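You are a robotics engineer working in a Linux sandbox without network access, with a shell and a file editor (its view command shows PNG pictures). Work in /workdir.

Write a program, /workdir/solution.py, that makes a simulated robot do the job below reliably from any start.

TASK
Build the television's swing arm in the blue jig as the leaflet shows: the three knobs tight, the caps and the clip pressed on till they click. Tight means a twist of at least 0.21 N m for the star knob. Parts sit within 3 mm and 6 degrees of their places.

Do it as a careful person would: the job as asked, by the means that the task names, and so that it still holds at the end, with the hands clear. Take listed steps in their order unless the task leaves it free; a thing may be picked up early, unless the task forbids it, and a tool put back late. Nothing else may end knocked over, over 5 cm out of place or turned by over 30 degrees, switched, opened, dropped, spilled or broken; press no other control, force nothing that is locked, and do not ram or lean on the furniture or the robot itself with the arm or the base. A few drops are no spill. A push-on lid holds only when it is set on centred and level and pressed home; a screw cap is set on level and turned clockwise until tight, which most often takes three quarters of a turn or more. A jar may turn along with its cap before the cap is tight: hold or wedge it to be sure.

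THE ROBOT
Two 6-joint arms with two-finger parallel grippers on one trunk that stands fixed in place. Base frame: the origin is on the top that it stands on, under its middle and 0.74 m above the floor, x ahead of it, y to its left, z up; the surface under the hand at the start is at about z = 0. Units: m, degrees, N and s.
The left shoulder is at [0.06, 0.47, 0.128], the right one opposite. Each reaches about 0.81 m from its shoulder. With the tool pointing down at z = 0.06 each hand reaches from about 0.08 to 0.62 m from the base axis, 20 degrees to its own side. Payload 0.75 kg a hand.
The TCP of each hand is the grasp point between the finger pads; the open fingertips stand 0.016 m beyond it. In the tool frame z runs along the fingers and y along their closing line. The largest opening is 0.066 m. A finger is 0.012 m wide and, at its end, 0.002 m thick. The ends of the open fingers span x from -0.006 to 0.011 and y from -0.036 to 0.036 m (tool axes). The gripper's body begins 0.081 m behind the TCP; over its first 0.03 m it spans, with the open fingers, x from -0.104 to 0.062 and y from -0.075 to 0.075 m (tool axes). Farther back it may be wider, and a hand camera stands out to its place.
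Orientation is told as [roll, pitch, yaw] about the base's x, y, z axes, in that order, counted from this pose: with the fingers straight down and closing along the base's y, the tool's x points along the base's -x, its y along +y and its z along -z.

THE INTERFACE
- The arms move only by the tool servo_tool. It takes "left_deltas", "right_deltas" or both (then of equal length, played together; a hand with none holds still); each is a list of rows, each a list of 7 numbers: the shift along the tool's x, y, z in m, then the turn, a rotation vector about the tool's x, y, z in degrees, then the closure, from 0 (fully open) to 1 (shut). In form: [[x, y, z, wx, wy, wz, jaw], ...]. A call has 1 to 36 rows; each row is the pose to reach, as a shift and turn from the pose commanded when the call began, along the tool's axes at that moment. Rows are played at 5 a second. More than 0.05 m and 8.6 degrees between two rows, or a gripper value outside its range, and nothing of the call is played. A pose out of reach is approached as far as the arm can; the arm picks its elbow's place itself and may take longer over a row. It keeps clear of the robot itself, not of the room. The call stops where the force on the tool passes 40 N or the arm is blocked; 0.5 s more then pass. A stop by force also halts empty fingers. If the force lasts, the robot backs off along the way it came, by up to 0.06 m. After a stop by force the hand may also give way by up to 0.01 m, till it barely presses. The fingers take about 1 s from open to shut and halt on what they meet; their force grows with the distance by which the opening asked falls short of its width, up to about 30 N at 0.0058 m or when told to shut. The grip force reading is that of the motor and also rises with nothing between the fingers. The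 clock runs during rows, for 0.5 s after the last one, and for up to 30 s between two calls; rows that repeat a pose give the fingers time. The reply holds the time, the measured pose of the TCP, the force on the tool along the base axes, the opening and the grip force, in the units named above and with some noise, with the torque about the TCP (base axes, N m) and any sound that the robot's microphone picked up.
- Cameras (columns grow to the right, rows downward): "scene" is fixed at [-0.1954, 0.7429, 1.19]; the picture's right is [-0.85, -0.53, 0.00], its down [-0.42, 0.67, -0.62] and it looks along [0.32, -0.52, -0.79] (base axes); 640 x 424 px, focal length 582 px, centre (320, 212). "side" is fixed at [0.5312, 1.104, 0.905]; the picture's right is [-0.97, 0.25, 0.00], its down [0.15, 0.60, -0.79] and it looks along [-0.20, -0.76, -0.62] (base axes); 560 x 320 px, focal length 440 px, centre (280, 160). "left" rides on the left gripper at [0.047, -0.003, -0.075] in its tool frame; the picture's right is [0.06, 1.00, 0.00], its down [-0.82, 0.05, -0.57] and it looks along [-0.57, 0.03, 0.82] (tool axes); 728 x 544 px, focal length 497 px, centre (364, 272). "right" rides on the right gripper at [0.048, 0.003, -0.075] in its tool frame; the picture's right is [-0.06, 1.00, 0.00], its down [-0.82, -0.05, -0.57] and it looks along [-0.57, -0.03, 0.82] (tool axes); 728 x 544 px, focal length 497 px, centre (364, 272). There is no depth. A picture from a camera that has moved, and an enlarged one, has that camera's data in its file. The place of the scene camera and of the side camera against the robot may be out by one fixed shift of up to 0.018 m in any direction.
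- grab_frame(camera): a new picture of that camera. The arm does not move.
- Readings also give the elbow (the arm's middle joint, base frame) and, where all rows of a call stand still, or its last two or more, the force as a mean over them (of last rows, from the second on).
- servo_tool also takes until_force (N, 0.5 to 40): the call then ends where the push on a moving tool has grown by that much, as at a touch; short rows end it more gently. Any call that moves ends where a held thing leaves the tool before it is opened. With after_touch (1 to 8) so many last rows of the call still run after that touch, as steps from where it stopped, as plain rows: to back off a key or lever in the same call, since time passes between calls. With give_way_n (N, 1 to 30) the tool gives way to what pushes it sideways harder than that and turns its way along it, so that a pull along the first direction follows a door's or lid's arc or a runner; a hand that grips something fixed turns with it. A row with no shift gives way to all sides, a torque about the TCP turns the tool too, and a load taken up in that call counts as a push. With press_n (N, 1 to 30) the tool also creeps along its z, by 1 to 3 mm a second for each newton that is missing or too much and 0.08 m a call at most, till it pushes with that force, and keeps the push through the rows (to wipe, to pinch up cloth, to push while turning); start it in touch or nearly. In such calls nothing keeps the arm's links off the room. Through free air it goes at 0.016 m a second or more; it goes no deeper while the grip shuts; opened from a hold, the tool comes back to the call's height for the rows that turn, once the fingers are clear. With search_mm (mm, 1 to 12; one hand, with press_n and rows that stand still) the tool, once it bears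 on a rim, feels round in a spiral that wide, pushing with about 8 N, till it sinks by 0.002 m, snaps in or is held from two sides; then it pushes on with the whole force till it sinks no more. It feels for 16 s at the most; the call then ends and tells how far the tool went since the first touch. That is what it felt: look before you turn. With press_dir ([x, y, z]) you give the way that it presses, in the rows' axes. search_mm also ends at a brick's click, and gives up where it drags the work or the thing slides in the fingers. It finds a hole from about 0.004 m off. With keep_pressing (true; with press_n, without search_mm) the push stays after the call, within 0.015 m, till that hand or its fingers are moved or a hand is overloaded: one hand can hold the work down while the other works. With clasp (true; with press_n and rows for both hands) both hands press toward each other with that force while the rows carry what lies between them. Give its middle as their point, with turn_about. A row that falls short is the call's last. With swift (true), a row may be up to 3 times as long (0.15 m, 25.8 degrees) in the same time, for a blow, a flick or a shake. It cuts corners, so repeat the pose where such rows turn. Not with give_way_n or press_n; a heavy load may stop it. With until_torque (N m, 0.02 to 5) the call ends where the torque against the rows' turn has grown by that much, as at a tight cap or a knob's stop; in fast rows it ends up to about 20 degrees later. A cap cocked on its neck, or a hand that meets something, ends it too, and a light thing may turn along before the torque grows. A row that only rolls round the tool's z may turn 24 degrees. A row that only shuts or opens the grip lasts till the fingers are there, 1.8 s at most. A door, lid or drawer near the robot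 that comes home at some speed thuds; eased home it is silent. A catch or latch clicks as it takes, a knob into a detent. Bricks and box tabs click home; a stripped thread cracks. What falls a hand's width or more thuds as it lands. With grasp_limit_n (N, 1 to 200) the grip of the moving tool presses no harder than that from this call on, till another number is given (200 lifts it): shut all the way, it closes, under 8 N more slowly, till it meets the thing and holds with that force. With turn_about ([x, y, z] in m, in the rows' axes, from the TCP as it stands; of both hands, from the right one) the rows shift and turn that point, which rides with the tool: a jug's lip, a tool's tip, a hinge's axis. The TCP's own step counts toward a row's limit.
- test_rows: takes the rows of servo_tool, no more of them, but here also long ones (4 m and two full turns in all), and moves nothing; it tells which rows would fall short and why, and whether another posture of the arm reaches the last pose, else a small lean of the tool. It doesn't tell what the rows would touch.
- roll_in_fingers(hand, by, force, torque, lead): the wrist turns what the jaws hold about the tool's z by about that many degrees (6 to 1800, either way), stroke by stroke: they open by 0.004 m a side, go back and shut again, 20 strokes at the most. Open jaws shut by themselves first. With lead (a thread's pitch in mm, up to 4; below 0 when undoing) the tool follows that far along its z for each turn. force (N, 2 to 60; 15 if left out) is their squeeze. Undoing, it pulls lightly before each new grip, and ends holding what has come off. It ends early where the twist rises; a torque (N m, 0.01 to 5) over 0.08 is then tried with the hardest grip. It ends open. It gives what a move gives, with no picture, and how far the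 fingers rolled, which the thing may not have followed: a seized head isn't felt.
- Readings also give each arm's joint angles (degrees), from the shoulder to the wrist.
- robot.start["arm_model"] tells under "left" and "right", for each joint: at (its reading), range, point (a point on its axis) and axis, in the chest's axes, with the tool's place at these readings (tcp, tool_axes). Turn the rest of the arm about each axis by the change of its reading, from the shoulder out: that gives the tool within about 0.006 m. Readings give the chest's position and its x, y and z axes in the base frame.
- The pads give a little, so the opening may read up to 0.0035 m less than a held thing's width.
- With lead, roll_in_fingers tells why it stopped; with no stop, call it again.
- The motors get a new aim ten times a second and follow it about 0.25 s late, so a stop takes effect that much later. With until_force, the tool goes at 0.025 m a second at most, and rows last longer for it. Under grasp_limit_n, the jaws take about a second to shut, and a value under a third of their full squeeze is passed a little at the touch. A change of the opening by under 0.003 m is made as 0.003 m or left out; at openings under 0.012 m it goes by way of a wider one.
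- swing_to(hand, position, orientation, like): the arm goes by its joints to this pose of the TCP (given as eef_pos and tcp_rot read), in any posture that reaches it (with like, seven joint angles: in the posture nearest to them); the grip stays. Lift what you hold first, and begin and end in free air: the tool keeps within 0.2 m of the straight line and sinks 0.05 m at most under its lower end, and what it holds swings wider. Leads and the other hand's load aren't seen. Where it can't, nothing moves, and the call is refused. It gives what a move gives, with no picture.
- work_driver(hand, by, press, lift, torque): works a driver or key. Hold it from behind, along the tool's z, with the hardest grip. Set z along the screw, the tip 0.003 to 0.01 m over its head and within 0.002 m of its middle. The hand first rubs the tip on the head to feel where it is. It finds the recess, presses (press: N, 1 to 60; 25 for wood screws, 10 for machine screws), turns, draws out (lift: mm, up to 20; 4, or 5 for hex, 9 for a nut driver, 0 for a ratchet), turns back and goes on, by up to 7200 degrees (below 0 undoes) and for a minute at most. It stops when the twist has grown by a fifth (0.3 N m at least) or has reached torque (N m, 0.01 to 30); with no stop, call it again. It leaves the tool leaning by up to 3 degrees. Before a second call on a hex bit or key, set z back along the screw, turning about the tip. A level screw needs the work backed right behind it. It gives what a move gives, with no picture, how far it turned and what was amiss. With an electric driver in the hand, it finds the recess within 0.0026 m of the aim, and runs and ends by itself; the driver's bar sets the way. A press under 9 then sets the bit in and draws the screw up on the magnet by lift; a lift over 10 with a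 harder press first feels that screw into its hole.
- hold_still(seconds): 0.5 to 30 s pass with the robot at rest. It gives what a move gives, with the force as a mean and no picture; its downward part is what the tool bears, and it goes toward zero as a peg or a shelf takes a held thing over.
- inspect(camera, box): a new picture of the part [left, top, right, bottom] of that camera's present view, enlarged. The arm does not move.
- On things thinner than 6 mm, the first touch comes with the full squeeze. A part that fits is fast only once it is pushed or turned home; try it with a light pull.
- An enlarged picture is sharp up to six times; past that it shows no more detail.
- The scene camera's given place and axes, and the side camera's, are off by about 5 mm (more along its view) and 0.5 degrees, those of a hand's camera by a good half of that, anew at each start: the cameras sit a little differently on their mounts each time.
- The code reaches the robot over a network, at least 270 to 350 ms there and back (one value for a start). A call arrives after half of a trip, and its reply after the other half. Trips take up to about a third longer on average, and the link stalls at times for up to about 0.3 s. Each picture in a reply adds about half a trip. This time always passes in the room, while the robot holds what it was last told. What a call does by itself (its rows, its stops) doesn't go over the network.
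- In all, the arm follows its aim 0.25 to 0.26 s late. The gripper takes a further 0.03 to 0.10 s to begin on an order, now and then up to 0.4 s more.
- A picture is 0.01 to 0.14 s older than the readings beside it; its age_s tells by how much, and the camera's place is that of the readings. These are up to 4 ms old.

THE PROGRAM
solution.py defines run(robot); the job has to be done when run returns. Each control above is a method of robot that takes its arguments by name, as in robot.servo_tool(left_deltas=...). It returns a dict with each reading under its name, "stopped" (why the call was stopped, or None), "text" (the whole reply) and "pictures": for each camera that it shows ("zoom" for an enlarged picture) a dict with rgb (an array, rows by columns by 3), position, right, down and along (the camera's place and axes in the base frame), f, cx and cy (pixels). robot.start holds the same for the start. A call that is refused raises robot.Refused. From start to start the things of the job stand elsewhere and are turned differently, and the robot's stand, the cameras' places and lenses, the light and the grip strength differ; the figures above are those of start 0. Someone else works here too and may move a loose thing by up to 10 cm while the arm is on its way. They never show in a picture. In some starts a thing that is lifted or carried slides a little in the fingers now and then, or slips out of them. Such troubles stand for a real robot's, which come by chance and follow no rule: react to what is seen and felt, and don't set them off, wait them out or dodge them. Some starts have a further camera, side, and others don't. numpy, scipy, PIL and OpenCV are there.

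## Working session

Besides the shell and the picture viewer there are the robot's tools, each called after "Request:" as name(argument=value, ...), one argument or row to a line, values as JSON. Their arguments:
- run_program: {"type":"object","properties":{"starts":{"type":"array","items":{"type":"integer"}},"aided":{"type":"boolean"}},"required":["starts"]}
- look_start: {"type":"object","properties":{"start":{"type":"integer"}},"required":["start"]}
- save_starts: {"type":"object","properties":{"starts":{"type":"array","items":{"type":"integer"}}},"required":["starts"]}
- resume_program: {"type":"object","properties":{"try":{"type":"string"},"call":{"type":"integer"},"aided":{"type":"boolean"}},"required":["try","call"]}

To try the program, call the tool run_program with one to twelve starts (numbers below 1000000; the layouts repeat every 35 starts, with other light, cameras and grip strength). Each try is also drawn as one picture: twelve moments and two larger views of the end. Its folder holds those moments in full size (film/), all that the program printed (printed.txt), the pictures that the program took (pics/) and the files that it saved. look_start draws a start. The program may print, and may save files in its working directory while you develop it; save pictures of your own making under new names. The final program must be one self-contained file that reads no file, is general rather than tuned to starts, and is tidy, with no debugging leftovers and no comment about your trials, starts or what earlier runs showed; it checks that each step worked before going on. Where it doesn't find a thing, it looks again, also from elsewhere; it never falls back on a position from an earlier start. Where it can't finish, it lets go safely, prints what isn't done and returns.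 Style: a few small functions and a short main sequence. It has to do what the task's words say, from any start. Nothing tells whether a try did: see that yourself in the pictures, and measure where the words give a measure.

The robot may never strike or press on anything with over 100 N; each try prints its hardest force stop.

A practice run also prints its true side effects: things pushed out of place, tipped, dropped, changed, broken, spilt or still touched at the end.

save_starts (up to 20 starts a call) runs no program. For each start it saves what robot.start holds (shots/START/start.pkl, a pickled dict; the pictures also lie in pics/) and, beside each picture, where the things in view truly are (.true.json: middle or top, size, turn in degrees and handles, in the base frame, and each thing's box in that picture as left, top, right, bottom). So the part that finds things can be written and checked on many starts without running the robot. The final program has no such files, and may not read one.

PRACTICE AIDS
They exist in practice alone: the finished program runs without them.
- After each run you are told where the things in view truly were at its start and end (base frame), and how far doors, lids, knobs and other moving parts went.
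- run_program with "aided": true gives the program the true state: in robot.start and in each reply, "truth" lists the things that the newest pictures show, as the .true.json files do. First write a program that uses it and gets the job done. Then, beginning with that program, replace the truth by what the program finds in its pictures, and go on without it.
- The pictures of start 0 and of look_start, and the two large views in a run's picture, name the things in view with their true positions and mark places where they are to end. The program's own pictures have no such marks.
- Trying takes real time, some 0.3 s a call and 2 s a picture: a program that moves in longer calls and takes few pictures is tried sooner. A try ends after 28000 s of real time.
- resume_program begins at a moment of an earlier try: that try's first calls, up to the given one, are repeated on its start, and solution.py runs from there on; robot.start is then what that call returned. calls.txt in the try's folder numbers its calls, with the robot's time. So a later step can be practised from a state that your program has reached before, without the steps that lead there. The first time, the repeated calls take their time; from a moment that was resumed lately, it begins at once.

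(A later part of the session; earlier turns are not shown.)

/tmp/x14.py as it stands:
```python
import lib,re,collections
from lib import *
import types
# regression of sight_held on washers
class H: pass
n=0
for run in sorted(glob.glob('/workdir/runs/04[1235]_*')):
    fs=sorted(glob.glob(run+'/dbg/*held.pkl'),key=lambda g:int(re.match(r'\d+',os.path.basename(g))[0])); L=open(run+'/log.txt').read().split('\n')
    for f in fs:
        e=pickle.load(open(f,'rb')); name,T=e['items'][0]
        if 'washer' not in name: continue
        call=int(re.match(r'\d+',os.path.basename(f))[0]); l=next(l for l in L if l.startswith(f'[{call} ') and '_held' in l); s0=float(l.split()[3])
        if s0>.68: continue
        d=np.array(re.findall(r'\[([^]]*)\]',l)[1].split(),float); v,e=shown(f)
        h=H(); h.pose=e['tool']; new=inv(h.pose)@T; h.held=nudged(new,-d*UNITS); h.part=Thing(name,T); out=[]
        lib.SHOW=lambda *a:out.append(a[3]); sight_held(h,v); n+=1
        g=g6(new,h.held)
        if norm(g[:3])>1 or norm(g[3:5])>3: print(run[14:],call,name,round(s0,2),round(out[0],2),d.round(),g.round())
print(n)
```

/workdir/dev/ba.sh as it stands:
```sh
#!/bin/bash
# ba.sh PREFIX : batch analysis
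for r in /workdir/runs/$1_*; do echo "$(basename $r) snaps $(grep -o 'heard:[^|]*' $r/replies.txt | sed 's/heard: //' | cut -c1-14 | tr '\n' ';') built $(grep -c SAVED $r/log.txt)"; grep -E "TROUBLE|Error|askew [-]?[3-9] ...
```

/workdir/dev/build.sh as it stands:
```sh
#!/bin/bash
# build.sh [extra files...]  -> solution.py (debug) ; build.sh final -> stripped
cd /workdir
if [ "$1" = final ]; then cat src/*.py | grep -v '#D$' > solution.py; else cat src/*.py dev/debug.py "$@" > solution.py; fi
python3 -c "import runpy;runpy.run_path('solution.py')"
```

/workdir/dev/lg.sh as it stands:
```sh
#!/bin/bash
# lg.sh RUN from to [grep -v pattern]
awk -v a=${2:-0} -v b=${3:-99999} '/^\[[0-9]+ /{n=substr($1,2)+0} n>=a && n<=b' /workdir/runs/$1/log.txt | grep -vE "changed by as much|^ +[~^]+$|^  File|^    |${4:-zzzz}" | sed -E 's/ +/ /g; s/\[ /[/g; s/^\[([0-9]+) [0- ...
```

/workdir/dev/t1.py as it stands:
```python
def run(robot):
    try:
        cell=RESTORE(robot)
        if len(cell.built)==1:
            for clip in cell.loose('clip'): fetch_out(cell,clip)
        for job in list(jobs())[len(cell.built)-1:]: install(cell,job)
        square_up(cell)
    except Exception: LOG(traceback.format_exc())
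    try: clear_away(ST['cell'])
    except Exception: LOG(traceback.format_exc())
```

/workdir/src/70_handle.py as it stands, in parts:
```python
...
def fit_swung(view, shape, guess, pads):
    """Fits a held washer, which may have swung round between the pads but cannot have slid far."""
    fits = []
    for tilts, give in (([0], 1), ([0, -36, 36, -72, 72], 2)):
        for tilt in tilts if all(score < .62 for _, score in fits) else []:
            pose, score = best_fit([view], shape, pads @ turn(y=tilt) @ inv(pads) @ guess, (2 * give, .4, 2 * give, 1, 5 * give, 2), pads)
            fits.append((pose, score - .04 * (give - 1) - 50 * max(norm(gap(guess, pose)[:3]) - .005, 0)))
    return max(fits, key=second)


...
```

```bash
cd /workdir && sed -i 's/if all(score < .62 for/if all(score < .58 for/; s/score - .04 \* (give - 1) - 50/score - .12 * (give - 1) - 50/' src/70_handle.py; dev/py /tmp/x14.py | cut -c1-120; dev/lg.sh 045_start180 158 190 "eased" | cut -c1-140; dev/lg.sh 045_start185 770 800 "eased" | cut -c1-140; dev/lg.sh 045_start185 350 374 "eased" | cut -c1-140
```

```text
043_start165 192 steel washer 0.55 0.62 [-2.  2. 15. -0. -0.  0.] [  1.  -2. -19.  -1. -62.  -2.]
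043_start165 195 steel washer 0.31 0.19 [  3.  -2. -18.   1.  30.  -0.] [ -3.   2.  18.  -1. -30.   0.]
043_start165 204 steel washer 0.5 0.31 [10. -1.  6. -0. -4.  0.] [-9.  1. -7.  0.  1.  0.]
043_start165 207 steel washer 0.42 0.12 [-16.   1. -22.  -3.  -2.   2.] [16. -1. 22.  3.  2. -2.]
045_start177 217 steel washer 0.59 0.7 [ 10.   1.   2.   0. -14.   0.] [-7. -1. -6.  2. 85. -2.]
045_start177 220 steel washer 0.31 0.26 [-3. -0. -4.  0. -3. -0.] [ 3.  0.  4. -0.  3.  0.]
045_start177 366 nylon washer 0.55 0.71 [-1. -0. -2.  1.  1. -1.] [-3. -0.  2.  0.  4. -0.]
045_start182 390 steel washer 0.38 0.63 [ 9. -1.  4. -0.  2.  1.] [-10.   1.  -6.   4.  21.  -9.]
045_start182 393 steel washer 0.28 0.25 [ -4.  -0. -13.   1.  14.  -1.] [  3.   0.  13.  -1. -14.   1.]
045_start182 396 steel washer 0.31 0.32 [-9.  0. -8.  3. 21. -1.] [-2.  1.  2.  2.  0. -4.]
142
159 a_stack 0.637 [-1.3 -0.9 -0. 0.1 -0.5 -0.2]
159 b_sits 0.9018 [-0.1 -0.1 0.4 0.7 0.5 -0. ]
159 SAVED 4 built
159 step knob right -0.99 final [0.415 -0.415 0.001] 0.2194 [0.287 0.053 0.066] 0.0 [67.687 51.749 34.603 -2.024 92.234 -7.8 ]
162 a_take 0.7002 0.7 [-0.8 0.4 -1.4 -0.3 0.5 -0.2]
164 stage [-0.9 0.4 5.8 -0.1 -0. 0. ]
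166 width 0.0295 [-2.3 -0. -1.5 -0.3 0.2 0. ]
167 tool 3.7043 0.3428 0.0024
167 vantage [(-80, 0, 1.68)]
169 a_held 0.6877 [-0.6 0.2 -0.4 0.6 -1.2 2.1]
169 tool -4.4194 1.5953 0.0024
169 TROUBLE the knob sits askew in the fingers
169 let go knob -0.0021
172 a_held 0.7432 [-0.1 -0. 0.2 0. 0.2 0. ]
174 stage [0.2 -1.3 5.5 0. -0.2 0.1]
175 laid [-0.4 -0.4 -1.2 0.3 -0. 0.1]
177 step knob left -0.0 final [0.11 -0.09 0. ] 0.0 [0.287 0.053 0.066] 0.0 [-59.601 26.787 78.46 -0.99 77.778 6.723]
182 a_take 0.8068 0.8072 [-1.3 1.1 -0.9 0.5 0.4 -0.2]
184 stage [1.1 0.6 5.8 0.4 -0.1 -0.2]
186 width 0.0296 [0. 1.4 -0.8 0.1 0.2 -0.2]
187 tool 39.3727 0.2031 0.0024
187 vantage [(20, 0, 1.92)]
770 stage [0.8 -1.5 3.4 -0.3 -0.2 -0.1]
771 again [-0.7 -0.3 3.8 0.1 0.3 0.2]
775 SOUND heard: snap
775 pressed [332.655 -69.166 158.156] [6.3 9.7 29.5] [6.1, 8.44, 23.44]
776 snaps 1 5.0 [-0.6 1.1 11.1 -0.5 2. -0.4]
777 SAVED 17 built
777 step cap left -1.83 final [0.475 0.291 0.001] 29.7396 [0.304 -0.044 0.129] 30.0 [-53.732 46.953 37.741 -28.384 95.399 -99.099]
782 a_take 0.8631 0.8625 [1.4 -0.2 2.1 0.1 0.2 -3. ]
784 stage [-0.8 0.2 4.2 0.2 0.5 -0.2]
786 width 0.014 [-0.5 0.3 0.8 0. -0.1 -0.2]
787 tool 3.9532 29.8536 0.0032
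787 vantage [(40, 0, 1.73)]
789 a_held 0.9241 [2.5 -0.1 0.5 -0.2 6.9 -0.5]
789 tool -6.6454 22.9811 0.0031
789 TROUBLE the cap sits askew in the fingers
789 let go cap -0.3344
792 a_held 0.9143 [-0.4 0.2 0.7 -0.1 -0.1 -0.3]
794 stage [0.2 0.1 5.7 0.2 0.2 -0.1]
797 laid [0.6 -1.1 1.6 -0.5 0.4 0.1]
799 step cap right -1.4 final [0.11 0. 0. ] 10.0 [0.304 -0.044 0.129] 10.0 [59.11 36.717 51.01 2.464 101.046 18.548]
352 wiggled [-1.2 2.6 -2.7 -0.1 -0.2 0.1]
354 pressed [333.408 18.104 102.418] [3.4 6. 26. ] [2.04, 3.18, 17.38]
355 down [0.4 4.3 15.4 1.5 -1.1 0.7]
356 a_held 0.6821 [0.9 -0.2 -7. -0.3 6.6 -0.3]
356 DOWN short arm [-0.3 3.9 22. 7.3 1.8 1. ]
358 STOPPED  the force on the tool passed its limit at 40 N (the readings are from after the stop)
358 pressed [331.209 17.899 102.203] [10.3 16.7 9.6] [1.84, 1.24, 10.2]
358 down search [-2.1 4.2 22. 7.4 1.4 0.8]
359 a_held 0.6643 [-0. 0.2 -0.5 -0. 0.3 0.2]
359 DOWN short arm [-1.7 3.7 22.4 7.5 1.6 0.5]
360 tool 12.2858 2.7308 0.0012
360 vantage [(0, -18, 0.93)]
362 a_held 0.7235 [-0. 0.1 -0.6 0.2 0.6 0.2]
362 tool 11.6468 3.2499 0.0012
362 b_work 0.0 [0. 0. 0. 0. 0. -0.]
366 stage [0.2 0. 4.9 -0.2 -0. 0.2]
368 wiggled [-1.5 -1.4 -0.3 -0.3 -0. 0.2]
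370 STOPPED  the force on the tool passed its limit at 40 N (the readings are from after the stop)
370 pressed [329.963 14.246 87.067] [-8.1 -16.5 -7.2] [2.69, 6.1, 10.17]
370 down [-1. -0.7 1.3 2. -0.8 -0.1]
371 a_held 0.6927 [0.1 0.1 -0.2 1. -0.7 0.2]
371 DOWN short arm [-1.1 -0.9 1.3 0.7 -0.1 -0.3]
373 vantage [(-40, -33, 1.57)]
```

```bash
cd /workdir && dev/build.sh dev/t1.py; rm -rf dev/src_046; cp -r src dev/src_046; rm -rf runs/045_*/pics
```

```text
(no output)
```

Request:
run_program(
  starts=[187,188,189,190,191,192,193,194,195,196,197,198],
  aided=false,
)

```text
start 187: the program ran to its end; ended at 1738 s after 743 calls; force stops 0; side effects: none; picture: runs/046_start187/film.png
truly, at the start (base frame, m): nylon washer middle [0.251, -0.441, 0.02], turned 86.0 degrees; flanged bush middle [0.448, -0.335, 0.012], turned -34.0 degrees; long arm middle [0.109, -0.217, 0.035], turned -93.0 degrees; steel washer middle [0.315, -0.446, 0.02], turned 86.0 degrees; nylon washer middle [0.246, -0.505, 0.02], turned 86.0 degrees; flanged bush middle [0.479, -0.441, 0.012], turned 45.0 degrees; short arm middle [0.429, 0.073, 0.035], turned -2.0 degrees; steel washer middle [0.31, -0.51, 0.02], turned 86.0 degrees; nylon washer middle [0.241, -0.568, 0.02], turned 86.0 degrees; flanged bush middle [0.426, -0.503, 0.012], turned 10.0 degrees; swivel head middle [0.104, 0.29, 0.02], turned 4.0 degrees; steel washer middle [0.305, -0.573, 0.02], turned 86.0 degrees; television plate middle [0.157, 0.147, 0.013], turned 4.0 degrees; star knob middle [0.402, -0.235, 0.009], turned 12.0 degrees; star knob middle [0.439, -0.578, 0.009], turned 22.0 degrees; star knob middle [0.405, -0.708, 0.009], turned -12.0 degrees
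truly, at the end (base frame, m): nylon washer middle [0.288, -0.045, 0.036], turned 179.0 degrees; flanged bush middle [0.303, -0.279, 0.108], turned -25.0 degrees; long arm middle [0.27, -0.113, 0.076], turned -104.0 degrees; steel washer middle [0.288, -0.046, 0.065], turned 142.0 degrees; nylon washer middle [0.303, -0.279, 0.095], turned 129.0 degrees; flanged bush middle [0.288, -0.045, 0.05], turned 125.0 degrees; short arm middle [0.278, -0.229, 0.106], turned -63.0 degrees; steel washer middle [0.303, -0.278, 0.124], turned 133.0 degrees; nylon washer middle [0.253, -0.181, 0.065], turned -129.0 degrees; flanged bush middle [0.253, -0.181, 0.079], turned 92.0 degrees; swivel head middle [0.288, -0.292, 0.119], turned -141.0 degrees; steel washer middle [0.253, -0.182, 0.094], turned -151.0 degrees; television plate middle [0.266, -0.309, 0.13], turned -141.0 degrees; star knob middle [0.303, -0.278, 0.134], turned -14.0 degrees; star knob middle [0.288, -0.045, 0.075], turned 81.0 degrees; star knob middle [0.253, -0.181, 0.105], turned 74.0 degrees

start 188: the program ran to its end; ended at 2215 s after 897 calls; force stops 0; side effects: none; picture: runs/046_start188/film.png
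truly, at the start (base frame, m): nylon washer middle [0.242, -0.2, 0.02], turned 94.0 degrees; flanged bush middle [0.396, -0.198, 0.012], turned 150.0 degrees; long arm middle [0.204, 0.392, 0.035], turned -93.0 degrees; steel washer middle [0.306, -0.196, 0.02], turned 94.0 degrees; nylon washer middle [0.246, -0.264, 0.02], turned 94.0 degrees; flanged bush middle [0.474, -0.217, 0.012], turned 158.0 degrees; short arm middle [0.215, 0.185, 0.035], turned -114.0 degrees; steel washer middle [0.31, -0.259, 0.02], turned 94.0 degrees; nylon washer middle [0.25, -0.327, 0.02], turned 94.0 degrees; flanged bush middle [0.428, -0.342, 0.012], turned -78.0 degrees; swivel head middle [0.349, 0.441, 0.02], turned -3.0 degrees; steel washer middle [0.314, -0.323, 0.02], turned 94.0 degrees; television plate middle [0.358, 0.319, 0.011], turned -90.0 degrees; star knob middle [0.156, -0.236, 0.009], turned 83.0 degrees; star knob middle [0.533, -0.122, 0.009], turned 48.0 degrees; star knob middle [0.584, -0.223, 0.009], turned -105.0 degrees
truly, at the end (base frame, m): nylon washer middle [0.338, 0.205, 0.036], turned 98.0 degrees; flanged bush middle [0.338, 0.205, 0.049], turned 121.0 degrees; long arm middle [0.321, 0.137, 0.076], turned -104.0 degrees; steel washer middle [0.354, -0.03, 0.124], turned 84.0 degrees; nylon washer middle [0.304, 0.069, 0.065], turned 85.0 degrees; flanged bush middle [0.304, 0.069, 0.079], turned 162.0 degrees; short arm middle [0.329, 0.019, 0.106], turned -63.0 degrees; steel washer middle [0.303, 0.069, 0.094], turned -26.0 degrees; nylon washer middle [0.353, -0.03, 0.095], turned 107.0 degrees; flanged bush middle [0.354, -0.03, 0.108], turned -68.0 degrees; swivel head middle [0.338, -0.043, 0.119], turned -142.0 degrees; steel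 washer middle [0.337, 0.205, 0.065], turned 145.0 degrees; television plate middle [0.316, -0.06, 0.13], turned -140.0 degrees; star knob middle [0.338, 0.205, 0.075], turned -44.0 degrees; star knob middle [0.304, 0.069, 0.105], turned -176.0 degrees; star knob middle [0.353, -0.03, 0.134], turned -120.0 degrees

start 189: the program ran to its end; ended at 2001 s after 852 calls; force stops 0; side effects: none; picture: runs/046_start189/film.png
truly, at the start (base frame, m): nylon washer middle [0.167, -0.109, 0.02], turned 94.0 degrees; flanged bush middle [0.104, -0.286, 0.012], turned 140.0 degrees; long arm middle [0.324, 0.518, 0.035], turned -178.0 degrees; steel washer middle [0.231, -0.104, 0.02], turned 94.0 degrees; nylon washer middle [0.172, -0.172, 0.02], turned 94.0 degrees; flanged bush middle [0.465, -0.013, 0.012], turned -59.0 degrees; short arm middle [0.488, 0.319, 0.035], turned 113.0 degrees; steel washer middle [0.236, -0.168, 0.02], turned 94.0 degrees; nylon washer middle [0.176, -0.236, 0.02], turned 94.0 degrees; flanged bush middle [0.417, -0.16, 0.012], turned 99.0 degrees; swivel head middle [0.197, 0.677, 0.02], turned -24.0 degrees; steel washer middle [0.24, -0.232, 0.02], turned 94.0 degrees; television plate middle [0.408, 0.752, 0.011], turned 71.0 degrees; star knob middle [0.2, 0.011, 0.009], turned -73.0 degrees; star knob middle [0.357, -0.271, 0.009], turned -60.0 degrees; star knob middle [0.422, 0.159, 0.009], turned 98.0 degrees
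truly, at the end (base frame, m): flanged bush middle [0.352, 0.07, 0.108], turned 27.0 degrees; long arm middle [0.321, 0.238, 0.076], turned -103.0 degrees; flanged bush middle [0.338, 0.306, 0.049], turned -28.0 degrees; short arm middle [0.328, 0.119, 0.106], turned -64.0 degrees; flanged bush middle [0.304, 0.169, 0.079], turned 168.0 degrees; swivel head middle [0.337, 0.057, 0.119], turned -140.0 degrees; steel washer middle [0.352, 0.07, 0.124], turned 66.0 degrees; television plate middle [0.315, 0.038, 0.13], turned -140.0 degrees; star knob middle [0.305, 0.17, 0.105], turned -83.0 degrees; star knob middle [0.352, 0.07, 0.134], turned -62.0 degrees; star knob middle [0.338, 0.305, 0.075], turned 121.0 degrees; lock cap middle [0.33, 0.026, 0.136], turned 121.0 degrees; lock cap middle [0.305, 0.055, 0.136], turned -126.0 degrees; cable clip middle [0.321, 0.238, 0.063], turned -103.0 degrees; plate stand middle [0.467, 0.555, 0.012], turned -90.0 degrees; peg board middle [0.204, -0.174, 0.012], turned -86.0 degrees

start 190: the program ran to its end; ended at 2026 s after 851 calls; force stops 0; side effects: none; picture: runs/046_start190/film.png
truly, at the start (base frame, m): nylon washer middle [0.132, -0.192, 0.02], turned 113.0 degrees; flanged bush middle [0.347, -0.371, 0.012], turned 88.0 degrees; long arm middle [0.144, 0.193, 0.035], turned 115.0 degrees; steel washer middle [0.191, -0.167, 0.02], turned 113.0 degrees; nylon washer middle [0.157, -0.251, 0.02], turned 113.0 degrees; flanged bush middle [0.597, -0.303, 0.012], turned 27.0 degrees; short arm middle [0.439, 0.206, 0.035], turned 100.0 degrees; steel washer middle [0.216, -0.226, 0.02], turned 113.0 degrees; nylon washer middle [0.182, -0.31, 0.02], turned 113.0 degrees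; flanged bush middle [0.424, -0.382, 0.012], turned -138.0 degrees; swivel head middle [0.258, 0.452, 0.02], turned 36.0 degrees; steel washer middle [0.241, -0.284, 0.02], turned 113.0 degrees; television plate middle [0.313, 0.263, 0.011], turned -44.0 degrees; star knob middle [0.181, -0.043, 0.009], turned 105.0 degrees; star knob middle [0.373, -0.319, 0.009], turned 28.0 degrees; star knob middle [0.37, -0.467, 0.009], turned 43.0 degrees
truly, at the end (base frame, m): nylon washer middle [0.338, 0.106, 0.036], turned 95.0 degrees; flanged bush middle [0.352, -0.13, 0.108], turned 112.0 degrees; long arm middle [0.321, 0.037, 0.076], turned -105.0 degrees; steel washer middle [0.338, 0.105, 0.065], turned 71.0 degrees; nylon washer middle [0.303, -0.031, 0.065], turned 125.0 degrees; flanged bush middle [0.338, 0.105, 0.05], turned 73.0 degrees; short arm middle [0.328, -0.08, 0.106], turned -64.0 degrees; steel washer middle [0.304, -0.031, 0.094], turned 116.0 degrees; nylon washer middle [0.352, -0.13, 0.095], turned 151.0 degrees; flanged bush middle [0.304, -0.031, 0.079], turned -74.0 degrees; swivel head middle [0.337, -0.143, 0.119], turned -141.0 degrees; steel washer middle [0.353, -0.13, 0.124], turned 80.0 degrees; television plate middle [0.315, -0.161, 0.13], turned -141.0 degrees; star knob middle [0.338, 0.105, 0.075], turned 120.0 degrees; star knob middle [0.304, -0.031, 0.105], turned 1.0 degrees; star knob middle [0.352, -0.13, 0.134], turned 45.0 degrees

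start 191: the program ran to its end; ended at 2067 s after 880 calls; force stops 0; side effects: none; picture: runs/046_start191/film.png
truly, at the start (base frame, m): nylon washer middle [0.272, -0.35, 0.02], turned 92.0 degrees; flanged bush middle [0.634, -0.376, 0.012], turned 40.0 degrees; long arm middle [0.128, 0.175, 0.035], turned 167.0 degrees; steel washer middle [0.336, -0.348, 0.02], turned 92.0 degrees; nylon washer middle [0.274, -0.414, 0.02], turned 92.0 degrees; flanged bush middle [0.498, -0.307, 0.012], turned -111.0 degrees; short arm middle [0.35, 0.38, 0.035], turned -48.0 degrees; steel washer middle [0.338, -0.412, 0.02], turned 92.0 degrees; nylon washer middle [0.276, -0.478, 0.02], turned 92.0 degrees; flanged bush middle [0.375, -0.256, 0.012], turned 7.0 degrees; swivel head middle [0.098, 0.296, 0.02], turned 54.0 degrees; steel washer middle [0.34, -0.476, 0.02], turned 92.0 degrees; television plate middle [0.499, 0.307, 0.017], turned 40.0 degrees; star knob middle [0.433, -0.4, 0.009], turned -13.0 degrees; star knob middle [0.19, -0.41, 0.009], turned 169.0 degrees; star knob middle [0.444, -0.129, 0.009], turned 108.0 degrees
truly, at the end (base frame, m): nylon washer middle [0.338, 0.105, 0.036], turned 136.0 degrees; flanged bush middle [0.338, 0.105, 0.049], turned 91.0 degrees; long arm middle [0.321, 0.036, 0.076], turned -104.0 degrees; steel washer middle [0.304, -0.032, 0.094], turned 160.0 degrees; nylon washer middle [0.304, -0.031, 0.065], turned 142.0 degrees; flanged bush middle [0.304, -0.032, 0.079], turned -64.0 degrees; short arm middle [0.329, -0.082, 0.106], turned -65.0 degrees; steel washer middle [0.353, -0.131, 0.124], turned 129.0 degrees; nylon washer middle [0.352, -0.131, 0.095], turned 145.0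 degrees; flanged bush middle [0.353, -0.131, 0.108], turned 0.0 degrees; swivel head middle [0.337, -0.143, 0.119], turned -142.0 degrees; steel washer middle [0.338, 0.105, 0.065], turned 163.0 degrees; television plate middle [0.315, -0.16, 0.13], turned -142.0 degrees; star knob middle [0.304, -0.032, 0.105], turned -4.0 degrees; star knob middle [0.352, -0.131, 0.134], turned 91.0 degrees; star knob middle [0.338, 0.105, 0.075], turned 73.0 degrees

start 192: the program ran to its end; ended at 2221 s after 911 calls; force stops 0; side effects: none; picture: runs/046_start192/film.png
truly, at the start (base frame, m): nylon washer middle [0.211, -0.164, 0.02], turned 52.0 degrees; flanged bush middle [0.376, -0.198, 0.012], turned 170.0 degrees; long arm middle [0.446, 0.309, 0.035], turned -40.0 degrees; steel washer middle [0.261, -0.204, 0.02], turned 52.0 degrees; nylon washer middle [0.171, -0.214, 0.02], turned 52.0 degrees; flanged bush middle [0.209, -0.092, 0.012], turned -77.0 degrees; short arm middle [0.158, 0.243, 0.035], turned -35.0 degrees; steel washer middle [0.221, -0.254, 0.02], turned 52.0 degrees; nylon washer middle [0.131, -0.265, 0.02], turned 52.0 degrees; flanged bush middle [0.531, -0.154, 0.012], turned 137.0 degrees; swivel head middle [0.232, 0.405, 0.02], turned -153.0 degrees; steel washer middle [0.181, -0.304, 0.02], turned 52.0 degrees; television plate middle [0.457, 0.402, 0.011], turned -109.0 degrees; star knob middle [0.471, -0.033, 0.009], turned 46.0 degrees; star knob middle [0.567, -0.348, 0.009], turned 100.0 degrees; star knob middle [0.448, -0.101, 0.009], turned -125.0 degrees
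truly, at the end (base frame, m): flanged bush middle [0.35, -0.029, 0.108], turned 174.0 degrees; long arm middle [0.322, 0.139, 0.076], turned -104.0 degrees; steel washer middle [0.337, 0.205, 0.065], turned 47.0 degrees; nylon washer middle [0.305, 0.071, 0.065], turned -11.0 degrees; flanged bush middle [0.338, 0.206, 0.05], turned -60.0 degrees; short arm middle [0.327, 0.022, 0.106], turned -65.0 degrees; steel washer middle [0.305, 0.071, 0.094], turned -108.0 degrees; nylon washer middle [0.35, -0.027, 0.095], turned -104.0 degrees; swivel head middle [0.335, -0.043, 0.119], turned -138.0 degrees; television plate middle [0.314, -0.062, 0.13], turned -138.0 degrees; star knob middle [0.35, -0.028, 0.134], turned 16.0 degrees; star knob middle [0.305, 0.071, 0.105], turned 166.0 degrees; star knob middle [0.338, 0.205, 0.075], turned -80.0 degrees; cable clip middle [0.322, 0.138, 0.063], turned 76.0 degrees; plate stand middle [0.418, 0.492, 0.012], turned -105.0 degrees; peg board middle [0.193, -0.239, 0.012], turned -129.0 degrees

start 193: the program ran to its end; ended at 1987 s after 859 calls; force stops 0; side effects: none; picture: runs/046_start193/film.png
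truly, at the start (base frame, m): nylon washer middle [0.277, -0.098, 0.02], turned 89.0 degrees; flanged bush middle [0.465, 0.051, 0.012], turned 67.0 degrees; long arm middle [0.212, 0.387, 0.035], turned 90.0 degrees; steel washer middle [0.341, -0.099, 0.02], turned 89.0 degrees; nylon washer middle [0.275, -0.162, 0.02], turned 89.0 degrees; flanged bush middle [0.083, 0.011, 0.012], turned -150.0 degrees; short arm middle [0.268, 0.478, 0.035], turned 90.0 degrees; steel washer middle [0.339, -0.163, 0.02], turned 89.0 degrees; nylon washer middle [0.274, -0.226, 0.02], turned 89.0 degrees; flanged bush middle [0.389, -0.334, 0.012], turned 74.0 degrees; swivel head middle [0.212, 0.629, 0.02], turned -38.0 degrees; steel washer middle [0.338, -0.227, 0.02], turned 89.0 degrees; television plate middle [0.484, 0.352, 0.013], turned 8.0 degrees; star knob middle [0.479, 0.114, 0.009], turned 69.0 degrees; star knob middle [0.493, -0.044, 0.009], turned -108.0 degrees; star knob middle [0.45, -0.127, 0.009], turned 6.0 degrees
truly, at the end (base frame, m): nylon washer middle [0.338, 0.305, 0.036], turned 74.0 degrees; long arm middle [0.322, 0.236, 0.076], turned -104.0 degrees; steel washer middle [0.304, 0.168, 0.094], turned 123.0 degrees; nylon washer middle [0.305, 0.169, 0.065], turned 119.0 degrees; flanged bush middle [0.304, 0.169, 0.079], turned 143.0 degrees; short arm middle [0.329, 0.119, 0.106], turned -63.0 degrees; steel washer middle [0.337, 0.305, 0.065], turned 164.0 degrees; nylon washer middle [0.354, 0.07, 0.095], turned 82.0 degrees; flanged bush middle [0.353, 0.07, 0.108], turned 104.0 degrees; swivel head middle [0.337, 0.057, 0.119], turned -141.0 degrees; steel washer middle [0.354, 0.07, 0.124], turned 81.0 degrees; television plate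 middle [0.315, 0.038, 0.13], turned -141.0 degrees; star knob middle [0.338, 0.305, 0.075], turned 54.0 degrees; star knob middle [0.354, 0.07, 0.134], turned -111.0 degrees; star knob middle [0.305, 0.169, 0.105], turned -40.0 degrees; lock cap middle [0.305, 0.055, 0.136], turned 103.0 degrees

start 194: the program ran to its end; ended at 2205 s after 951 calls; force stops 0; side effects: none; picture: runs/046_start194/film.png
truly, at the start (base frame, m): nylon washer middle [0.265, -0.23, 0.02], turned 82.0 degrees; flanged bush middle [0.114, -0.081, 0.012], turned 136.0 degrees; long arm middle [0.521, 0.345, 0.035], turned -1.0 degrees; steel washer middle [0.328, -0.238, 0.02], turned 82.0 degrees; nylon washer middle [0.257, -0.293, 0.02], turned 82.0 degrees; flanged bush middle [0.54, -0.281, 0.012], turned 32.0 degrees; short arm middle [0.21, 0.348, 0.035], turned 115.0 degrees; steel washer middle [0.32, -0.302, 0.02], turned 82.0 degrees; nylon washer middle [0.248, -0.357, 0.02], turned 82.0 degrees; flanged bush middle [0.423, -0.227, 0.012], turned -79.0 degrees; swivel head middle [0.277, 0.505, 0.02], turned -73.0 degrees; steel washer middle [0.312, -0.365, 0.02], turned 82.0 degrees; television plate middle [0.491, 0.202, 0.015], turned -150.0 degrees; star knob middle [0.158, -0.326, 0.009], turned 57.0 degrees; star knob middle [0.475, -0.143, 0.009], turned 5.0 degrees; star knob middle [0.448, -0.077, 0.009], turned 93.0 degrees
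truly, at the end (base frame, m): nylon washer middle [0.338, 0.205, 0.036], turned 102.0 degrees; long arm middle [0.321, 0.138, 0.076], turned -104.0 degrees; steel washer middle [0.303, 0.07, 0.094], turned 119.0 degrees; nylon washer middle [0.304, 0.07, 0.065], turned 86.0 degrees; flanged bush middle [0.352, -0.029, 0.108], turned 98.0 degrees; short arm middle [0.328, 0.02, 0.106], turned -64.0 degrees; steel washer middle [0.338, 0.206, 0.065], turned 117.0 degrees; nylon washer middle [0.352, -0.03, 0.095], turned 121.0 degrees; flanged bush middle [0.304, 0.07, 0.079], turned -68.0 degrees; swivel head middle [0.337, -0.043, 0.119], turned -139.0 degrees; steel washer middle [0.352, -0.029, 0.124], turned 87.0 degrees; television plate middle [0.315, -0.063, 0.13], turned -139.0 degrees; star knob middle [0.352, -0.029, 0.134], turned 4.0 degrees; star knob middle [0.338, 0.205, 0.075], turned 128.0 degrees; star knob middle [0.304, 0.07, 0.105], turned 130.0 degrees; lock cap middle [0.33, -0.074, 0.136], turned -150.0 degrees

start 195: the program ran to its end; ended at 2095 s after 907 calls; force stops 0; side effects: none; picture: runs/046_start195/film.png
truly, at the start (base frame, m): nylon washer middle [0.263, -0.298, 0.02], turned 91.0 degrees; flanged bush middle [0.498, -0.015, 0.012], turned -136.0 degrees; long arm middle [0.117, 0.111, 0.035], turned -90.0 degrees; steel washer middle [0.327, -0.297, 0.02], turned 91.0 degrees; nylon washer middle [0.264, -0.362, 0.02], turned 91.0 degrees; flanged bush middle [0.482, -0.264, 0.012], turned 103.0 degrees; short arm middle [0.275, 0.291, 0.035], turned -130.0 degrees; steel washer middle [0.328, -0.361, 0.02], turned 91.0 degrees; nylon washer middle [0.265, -0.426, 0.02], turned 91.0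 degrees; flanged bush middle [0.128, -0.259, 0.012], turned -88.0 degrees; swivel head middle [0.45, 0.488, 0.02], turned -43.0 degrees; steel washer middle [0.329, -0.425, 0.02], turned 91.0 degrees; television plate middle [0.445, 0.277, 0.017], turned 155.0 degrees; star knob middle [0.491, -0.153, 0.009], turned -141.0 degrees; star knob middle [0.632, -0.322, 0.009], turned 65.0 degrees; star knob middle [0.472, -0.073, 0.009], turned -26.0 degrees
truly, at the end (base frame, m): nylon washer middle [0.306, 0.019, 0.065], turned 100.0 degrees; flanged bush middle [0.338, 0.156, 0.05], turned -157.0 degrees; long arm middle [0.322, 0.088, 0.076], turned -104.0 degrees; steel washer middle [0.305, 0.02, 0.094], turned 94.0 degrees; nylon washer middle [0.353, -0.079, 0.095], turned 126.0 degrees; short arm middle [0.329, -0.029, 0.106], turned -64.0 degrees; steel washer middle [0.353, -0.078, 0.124], turned 106.0 degrees; nylon washer middle [0.338, 0.155, 0.036], turned 72.0 degrees; flanged bush middle [0.353, -0.079, 0.108], turned -124.0 degrees; swivel head middle [0.338, -0.092, 0.119], turned -140.0 degrees; steel washer middle [0.337, 0.155, 0.065], turned 139.0 degrees; television plate middle [0.315, -0.11, 0.13], turned -140.0 degrees; star knob middle [0.305, 0.02, 0.105], turned 109.0 degrees; star knob middle [0.353, -0.079, 0.134], turned 71.0 degrees; star knob middle [0.338, 0.155, 0.075], turned 38.0 degrees; lock cap middle [0.306, -0.093, 0.136], turned -90.0 degrees

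start 196: the program ran to its end; ended at 2258 s after 907 calls; force stops 0; side effects: none; picture: runs/046_start196/film.png
truly, at the start (base frame, m): nylon washer middle [0.303, -0.27, 0.02], turned 91.0 degrees; flanged bush middle [0.395, -0.471, 0.012], turned 141.0 degrees; long arm middle [0.334, 0.223, 0.035], turned 11.0 degrees; steel washer middle [0.367, -0.268, 0.02], turned 91.0 degrees; nylon washer middle [0.304, -0.334, 0.02], turned 91.0 degrees; flanged bush middle [0.091, -0.065, 0.012], turned 144.0 degrees; short arm middle [0.307, 0.347, 0.035], turned 16.0 degrees; steel washer middle [0.368, -0.332, 0.02], turned 91.0 degrees; nylon washer middle [0.306, -0.398, 0.02], turned 91.0 degrees; flanged bush middle [0.188, -0.518, 0.012], turned -37.0 degrees; swivel head middle [0.209, 0.467, 0.02], turned -106.0 degrees; steel washer middle [0.37, -0.396, 0.02], turned 91.0 degrees; television plate middle [0.651, 0.266, 0.013], turned 161.0 degrees; star knob middle [0.678, -0.303, 0.009], turned 77.0 degrees; star knob middle [0.345, -0.572, 0.009], turned 156.0 degrees; star knob middle [0.633, -0.435, 0.009], turned 84.0 degrees
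truly, at the end (base frame, m): nylon washer middle [0.353, -0.13, 0.095], turned 104.0 degrees; flanged bush middle [0.304, -0.032, 0.079], turned -157.0 degrees; long arm middle [0.32, 0.036, 0.076], turned -104.0 degrees; steel washer middle [0.338, 0.105, 0.065], turned 139.0 degrees; nylon washer middle [0.303, -0.032, 0.065], turned 140.0 degrees; short arm middle [0.329, -0.081, 0.106], turned -63.0 degrees; steel washer middle [0.353, -0.131, 0.124], turned 92.0 degrees; nylon washer middle [0.338, 0.105, 0.036], turned 162.0 degrees; flanged bush middle [0.353, -0.131, 0.108], turned -50.0 degrees; swivel head middle [0.337, -0.144, 0.119], turned -142.0 degrees; steel washer middle [0.304, -0.032, 0.094], turned 180.0 degrees; television plate middle [0.315, -0.161, 0.13], turned -142.0 degrees; star knob middle [0.354, -0.13, 0.134], turned -128.0 degrees; star knob middle [0.338, 0.105, 0.075], turned 11.0 degrees; star knob middle [0.304, -0.032, 0.105], turned 118.0 degrees; lock cap middle [0.328, -0.174, 0.136], turned -21.0 degrees

start 197: the program ran to its end; ended at 2078 s after 855 calls; force stops 2, the hardest at 40 N; side effects: none; picture: runs/046_start197/film.png
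truly, at the start (base frame, m): nylon washer middle [0.266, -0.337, 0.02], turned 87.0 degrees; flanged bush middle [0.424, -0.11, 0.012], turned -8.0 degrees; long arm middle [0.097, -0.018, 0.035], turned 105.0 degrees; steel washer middle [0.33, -0.34, 0.02], turned 87.0 degrees; nylon washer middle [0.263, -0.401, 0.02], turned 87.0 degrees; flanged bush middle [0.547, -0.374, 0.012], turned 14.0 degrees; short arm middle [0.211, 0.247, 0.035], turned 13.0 degrees; steel washer middle [0.327, -0.404, 0.02], turned 87.0 degrees; nylon washer middle [0.26, -0.465, 0.02], turned 87.0 degrees; flanged bush middle [0.32, -0.543, 0.012], turned -171.0 degrees; swivel head middle [0.061, 0.309, 0.02], turned 37.0 degrees; steel washer middle [0.324, -0.468, 0.02], turned 87.0 degrees; television plate middle [0.335, 0.235, 0.011], turned 133.0 degrees; star knob middle [0.419, -0.436, 0.009], turned 58.0 degrees; star knob middle [0.396, -0.266, 0.009], turned 82.0 degrees; star knob middle [0.049, -0.277, 0.009], turned 7.0 degrees
truly, at the end (base frame, m): nylon washer middle [0.303, -0.181, 0.095], turned 117.0 degrees; flanged bush middle [0.304, -0.18, 0.108], turned -33.0 degrees; long arm middle [0.271, -0.014, 0.076], turned -105.0 degrees; steel washer middle [0.287, 0.055, 0.065], turned 94.0 degrees; nylon washer middle [0.288, 0.054, 0.036], turned 175.0 degrees; flanged bush middle [0.253, -0.082, 0.079], turned 86.0 degrees; short arm middle [0.278, -0.132, 0.106], turned -63.0 degrees; steel washer middle [0.252, -0.082, 0.094], turned 165.0 degrees; nylon washer middle [0.253, -0.081, 0.065], turned 162.0 degrees; flanged bush middle [0.288, 0.054, 0.049], turned -95.0 degrees; swivel head middle [0.288, -0.192, 0.119], turned -142.0 degrees; steel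 washer middle [0.303, -0.18, 0.124], turned 136.0 degrees; television plate middle [0.265, -0.209, 0.13], turned -142.0 degrees; star knob middle [0.253, -0.082, 0.105], turned 55.0 degrees; star knob middle [0.288, 0.055, 0.075], turned -95.0 degrees; star knob middle [0.303, -0.181, 0.134], turned -54.0 degrees

start 198: the program ran to its end; ended at 2110 s after 846 calls; force stops 0; side effects: none; picture: runs/046_start198/film.png
truly, at the start (base frame, m): nylon washer middle [0.204, -0.4, 0.02], turned 91.0 degrees; flanged bush middle [0.491, -0.284, 0.012], turned 88.0 degrees; long arm middle [0.306, 0.178, 0.035], turned -64.0 degrees; steel washer middle [0.268, -0.399, 0.02], turned 91.0 degrees; nylon washer middle [0.205, -0.464, 0.02], turned 91.0 degrees; flanged bush middle [0.192, -0.239, 0.012], turned -97.0 degrees; short arm middle [0.144, 0.278, 0.035], turned 155.0 degrees; steel washer middle [0.269, -0.463, 0.02], turned 91.0 degrees; nylon washer middle [0.206, -0.528, 0.02], turned 91.0 degrees; flanged bush middle [0.524, -0.4, 0.012], turned -58.0 degrees; swivel head middle [0.134, 0.072, 0.02], turned -34.0 degrees; steel washer middle [0.27, -0.527, 0.02], turned 91.0 degrees; television plate middle [0.302, 0.355, 0.015], turned 83.0 degrees; star knob middle [0.467, -0.566, 0.009], turned -14.0 degrees; star knob middle [0.394, -0.562, 0.009], turned 177.0 degrees; star knob middle [0.358, -0.439, 0.009], turned -178.0 degrees
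truly, at the end (base frame, m): nylon washer middle [0.338, 0.005, 0.036], turned -16.0 degrees; flanged bush middle [0.338, 0.005, 0.05], turned 143.0 degrees; long arm middle [0.322, -0.063, 0.076], turned -104.0 degrees; steel washer middle [0.353, -0.228, 0.124], turned 106.0 degrees; nylon washer middle [0.353, -0.23, 0.095], turned 126.0 degrees; flanged bush middle [0.353, -0.229, 0.108], turned -144.0 degrees; short arm middle [0.328, -0.18, 0.106], turned -63.0 degrees; steel washer middle [0.338, 0.004, 0.065], turned 157.0 degrees; flanged bush middle [0.304, -0.131, 0.079], turned 30.0 degrees; swivel head middle [0.337, -0.242, 0.119], turned -141.0 degrees; television plate middle [0.316, -0.26, 0.13], turned -141.0 degrees; star knob middle [0.353, -0.229, 0.134], turned -26.0 degrees; star knob middle [0.304, -0.131, 0.105], turned -172.0 degrees; star knob middle [0.338, 0.005, 0.075], turned -160.0 degrees; lock cap middle [0.305, -0.243, 0.136], turned 94.0 degrees; lock cap middle [0.329, -0.273, 0.136], turned -138.0 degrees
```

```bash
cd /workdir && dev/ba.sh 046 2>&1 | tail -80
```

```text
046_start187 snaps snap;snap;snap; built 20
046_start188 snaps snap;snap;snap; built 20
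   882 askew -3.1679
046_start189 snaps snap;snap;snap; built 20
046_start190 snaps snap ;snap;snap; built 20
   182 slipped [-189.5  -73.5  -31.8    1.7    0.7    4. ]
   182 TROUBLE the steel washer has got lost
046_start191 snaps snap;snap ;snap; built 20
   791 TROUBLE the clip has got lost
046_start192 snaps snap;snap;snap; built 20
   800 TROUBLE the cap has got lost
   897 askew 3.8099
046_start193 snaps snap ;snap;snap; built 20
046_start194 snaps snap;snap;snap; built 20
   313 TROUBLE the bush has got lost
046_start195 snaps snap;snap;snap; built 20
   75 TROUBLE the nylon washer has got lost
   469 TROUBLE the right hand does not reach
046_start196 snaps snap;snap ;snap; built 20
   713 slipped [ 0.2 -0.6 18.8 -0.2 -0.9 -1.1]
   721 TROUBLE the plate has got lost
046_start197 snaps thud ;snap ;snap ;snap ; built 20
   183 STOPPED (right hand): the force on the tool passed its limit at 40 N
   215 TROUBLE the right hand does not reach
   219 STOPPED (left hand): the force on the tool passed its limit at 40 N
   219 TROUBLE the left arm is held up
   329 TROUBLE the plate has got lost
   843 askew -3.4625
046_start198 snaps snap;snap;snap; built 20
```

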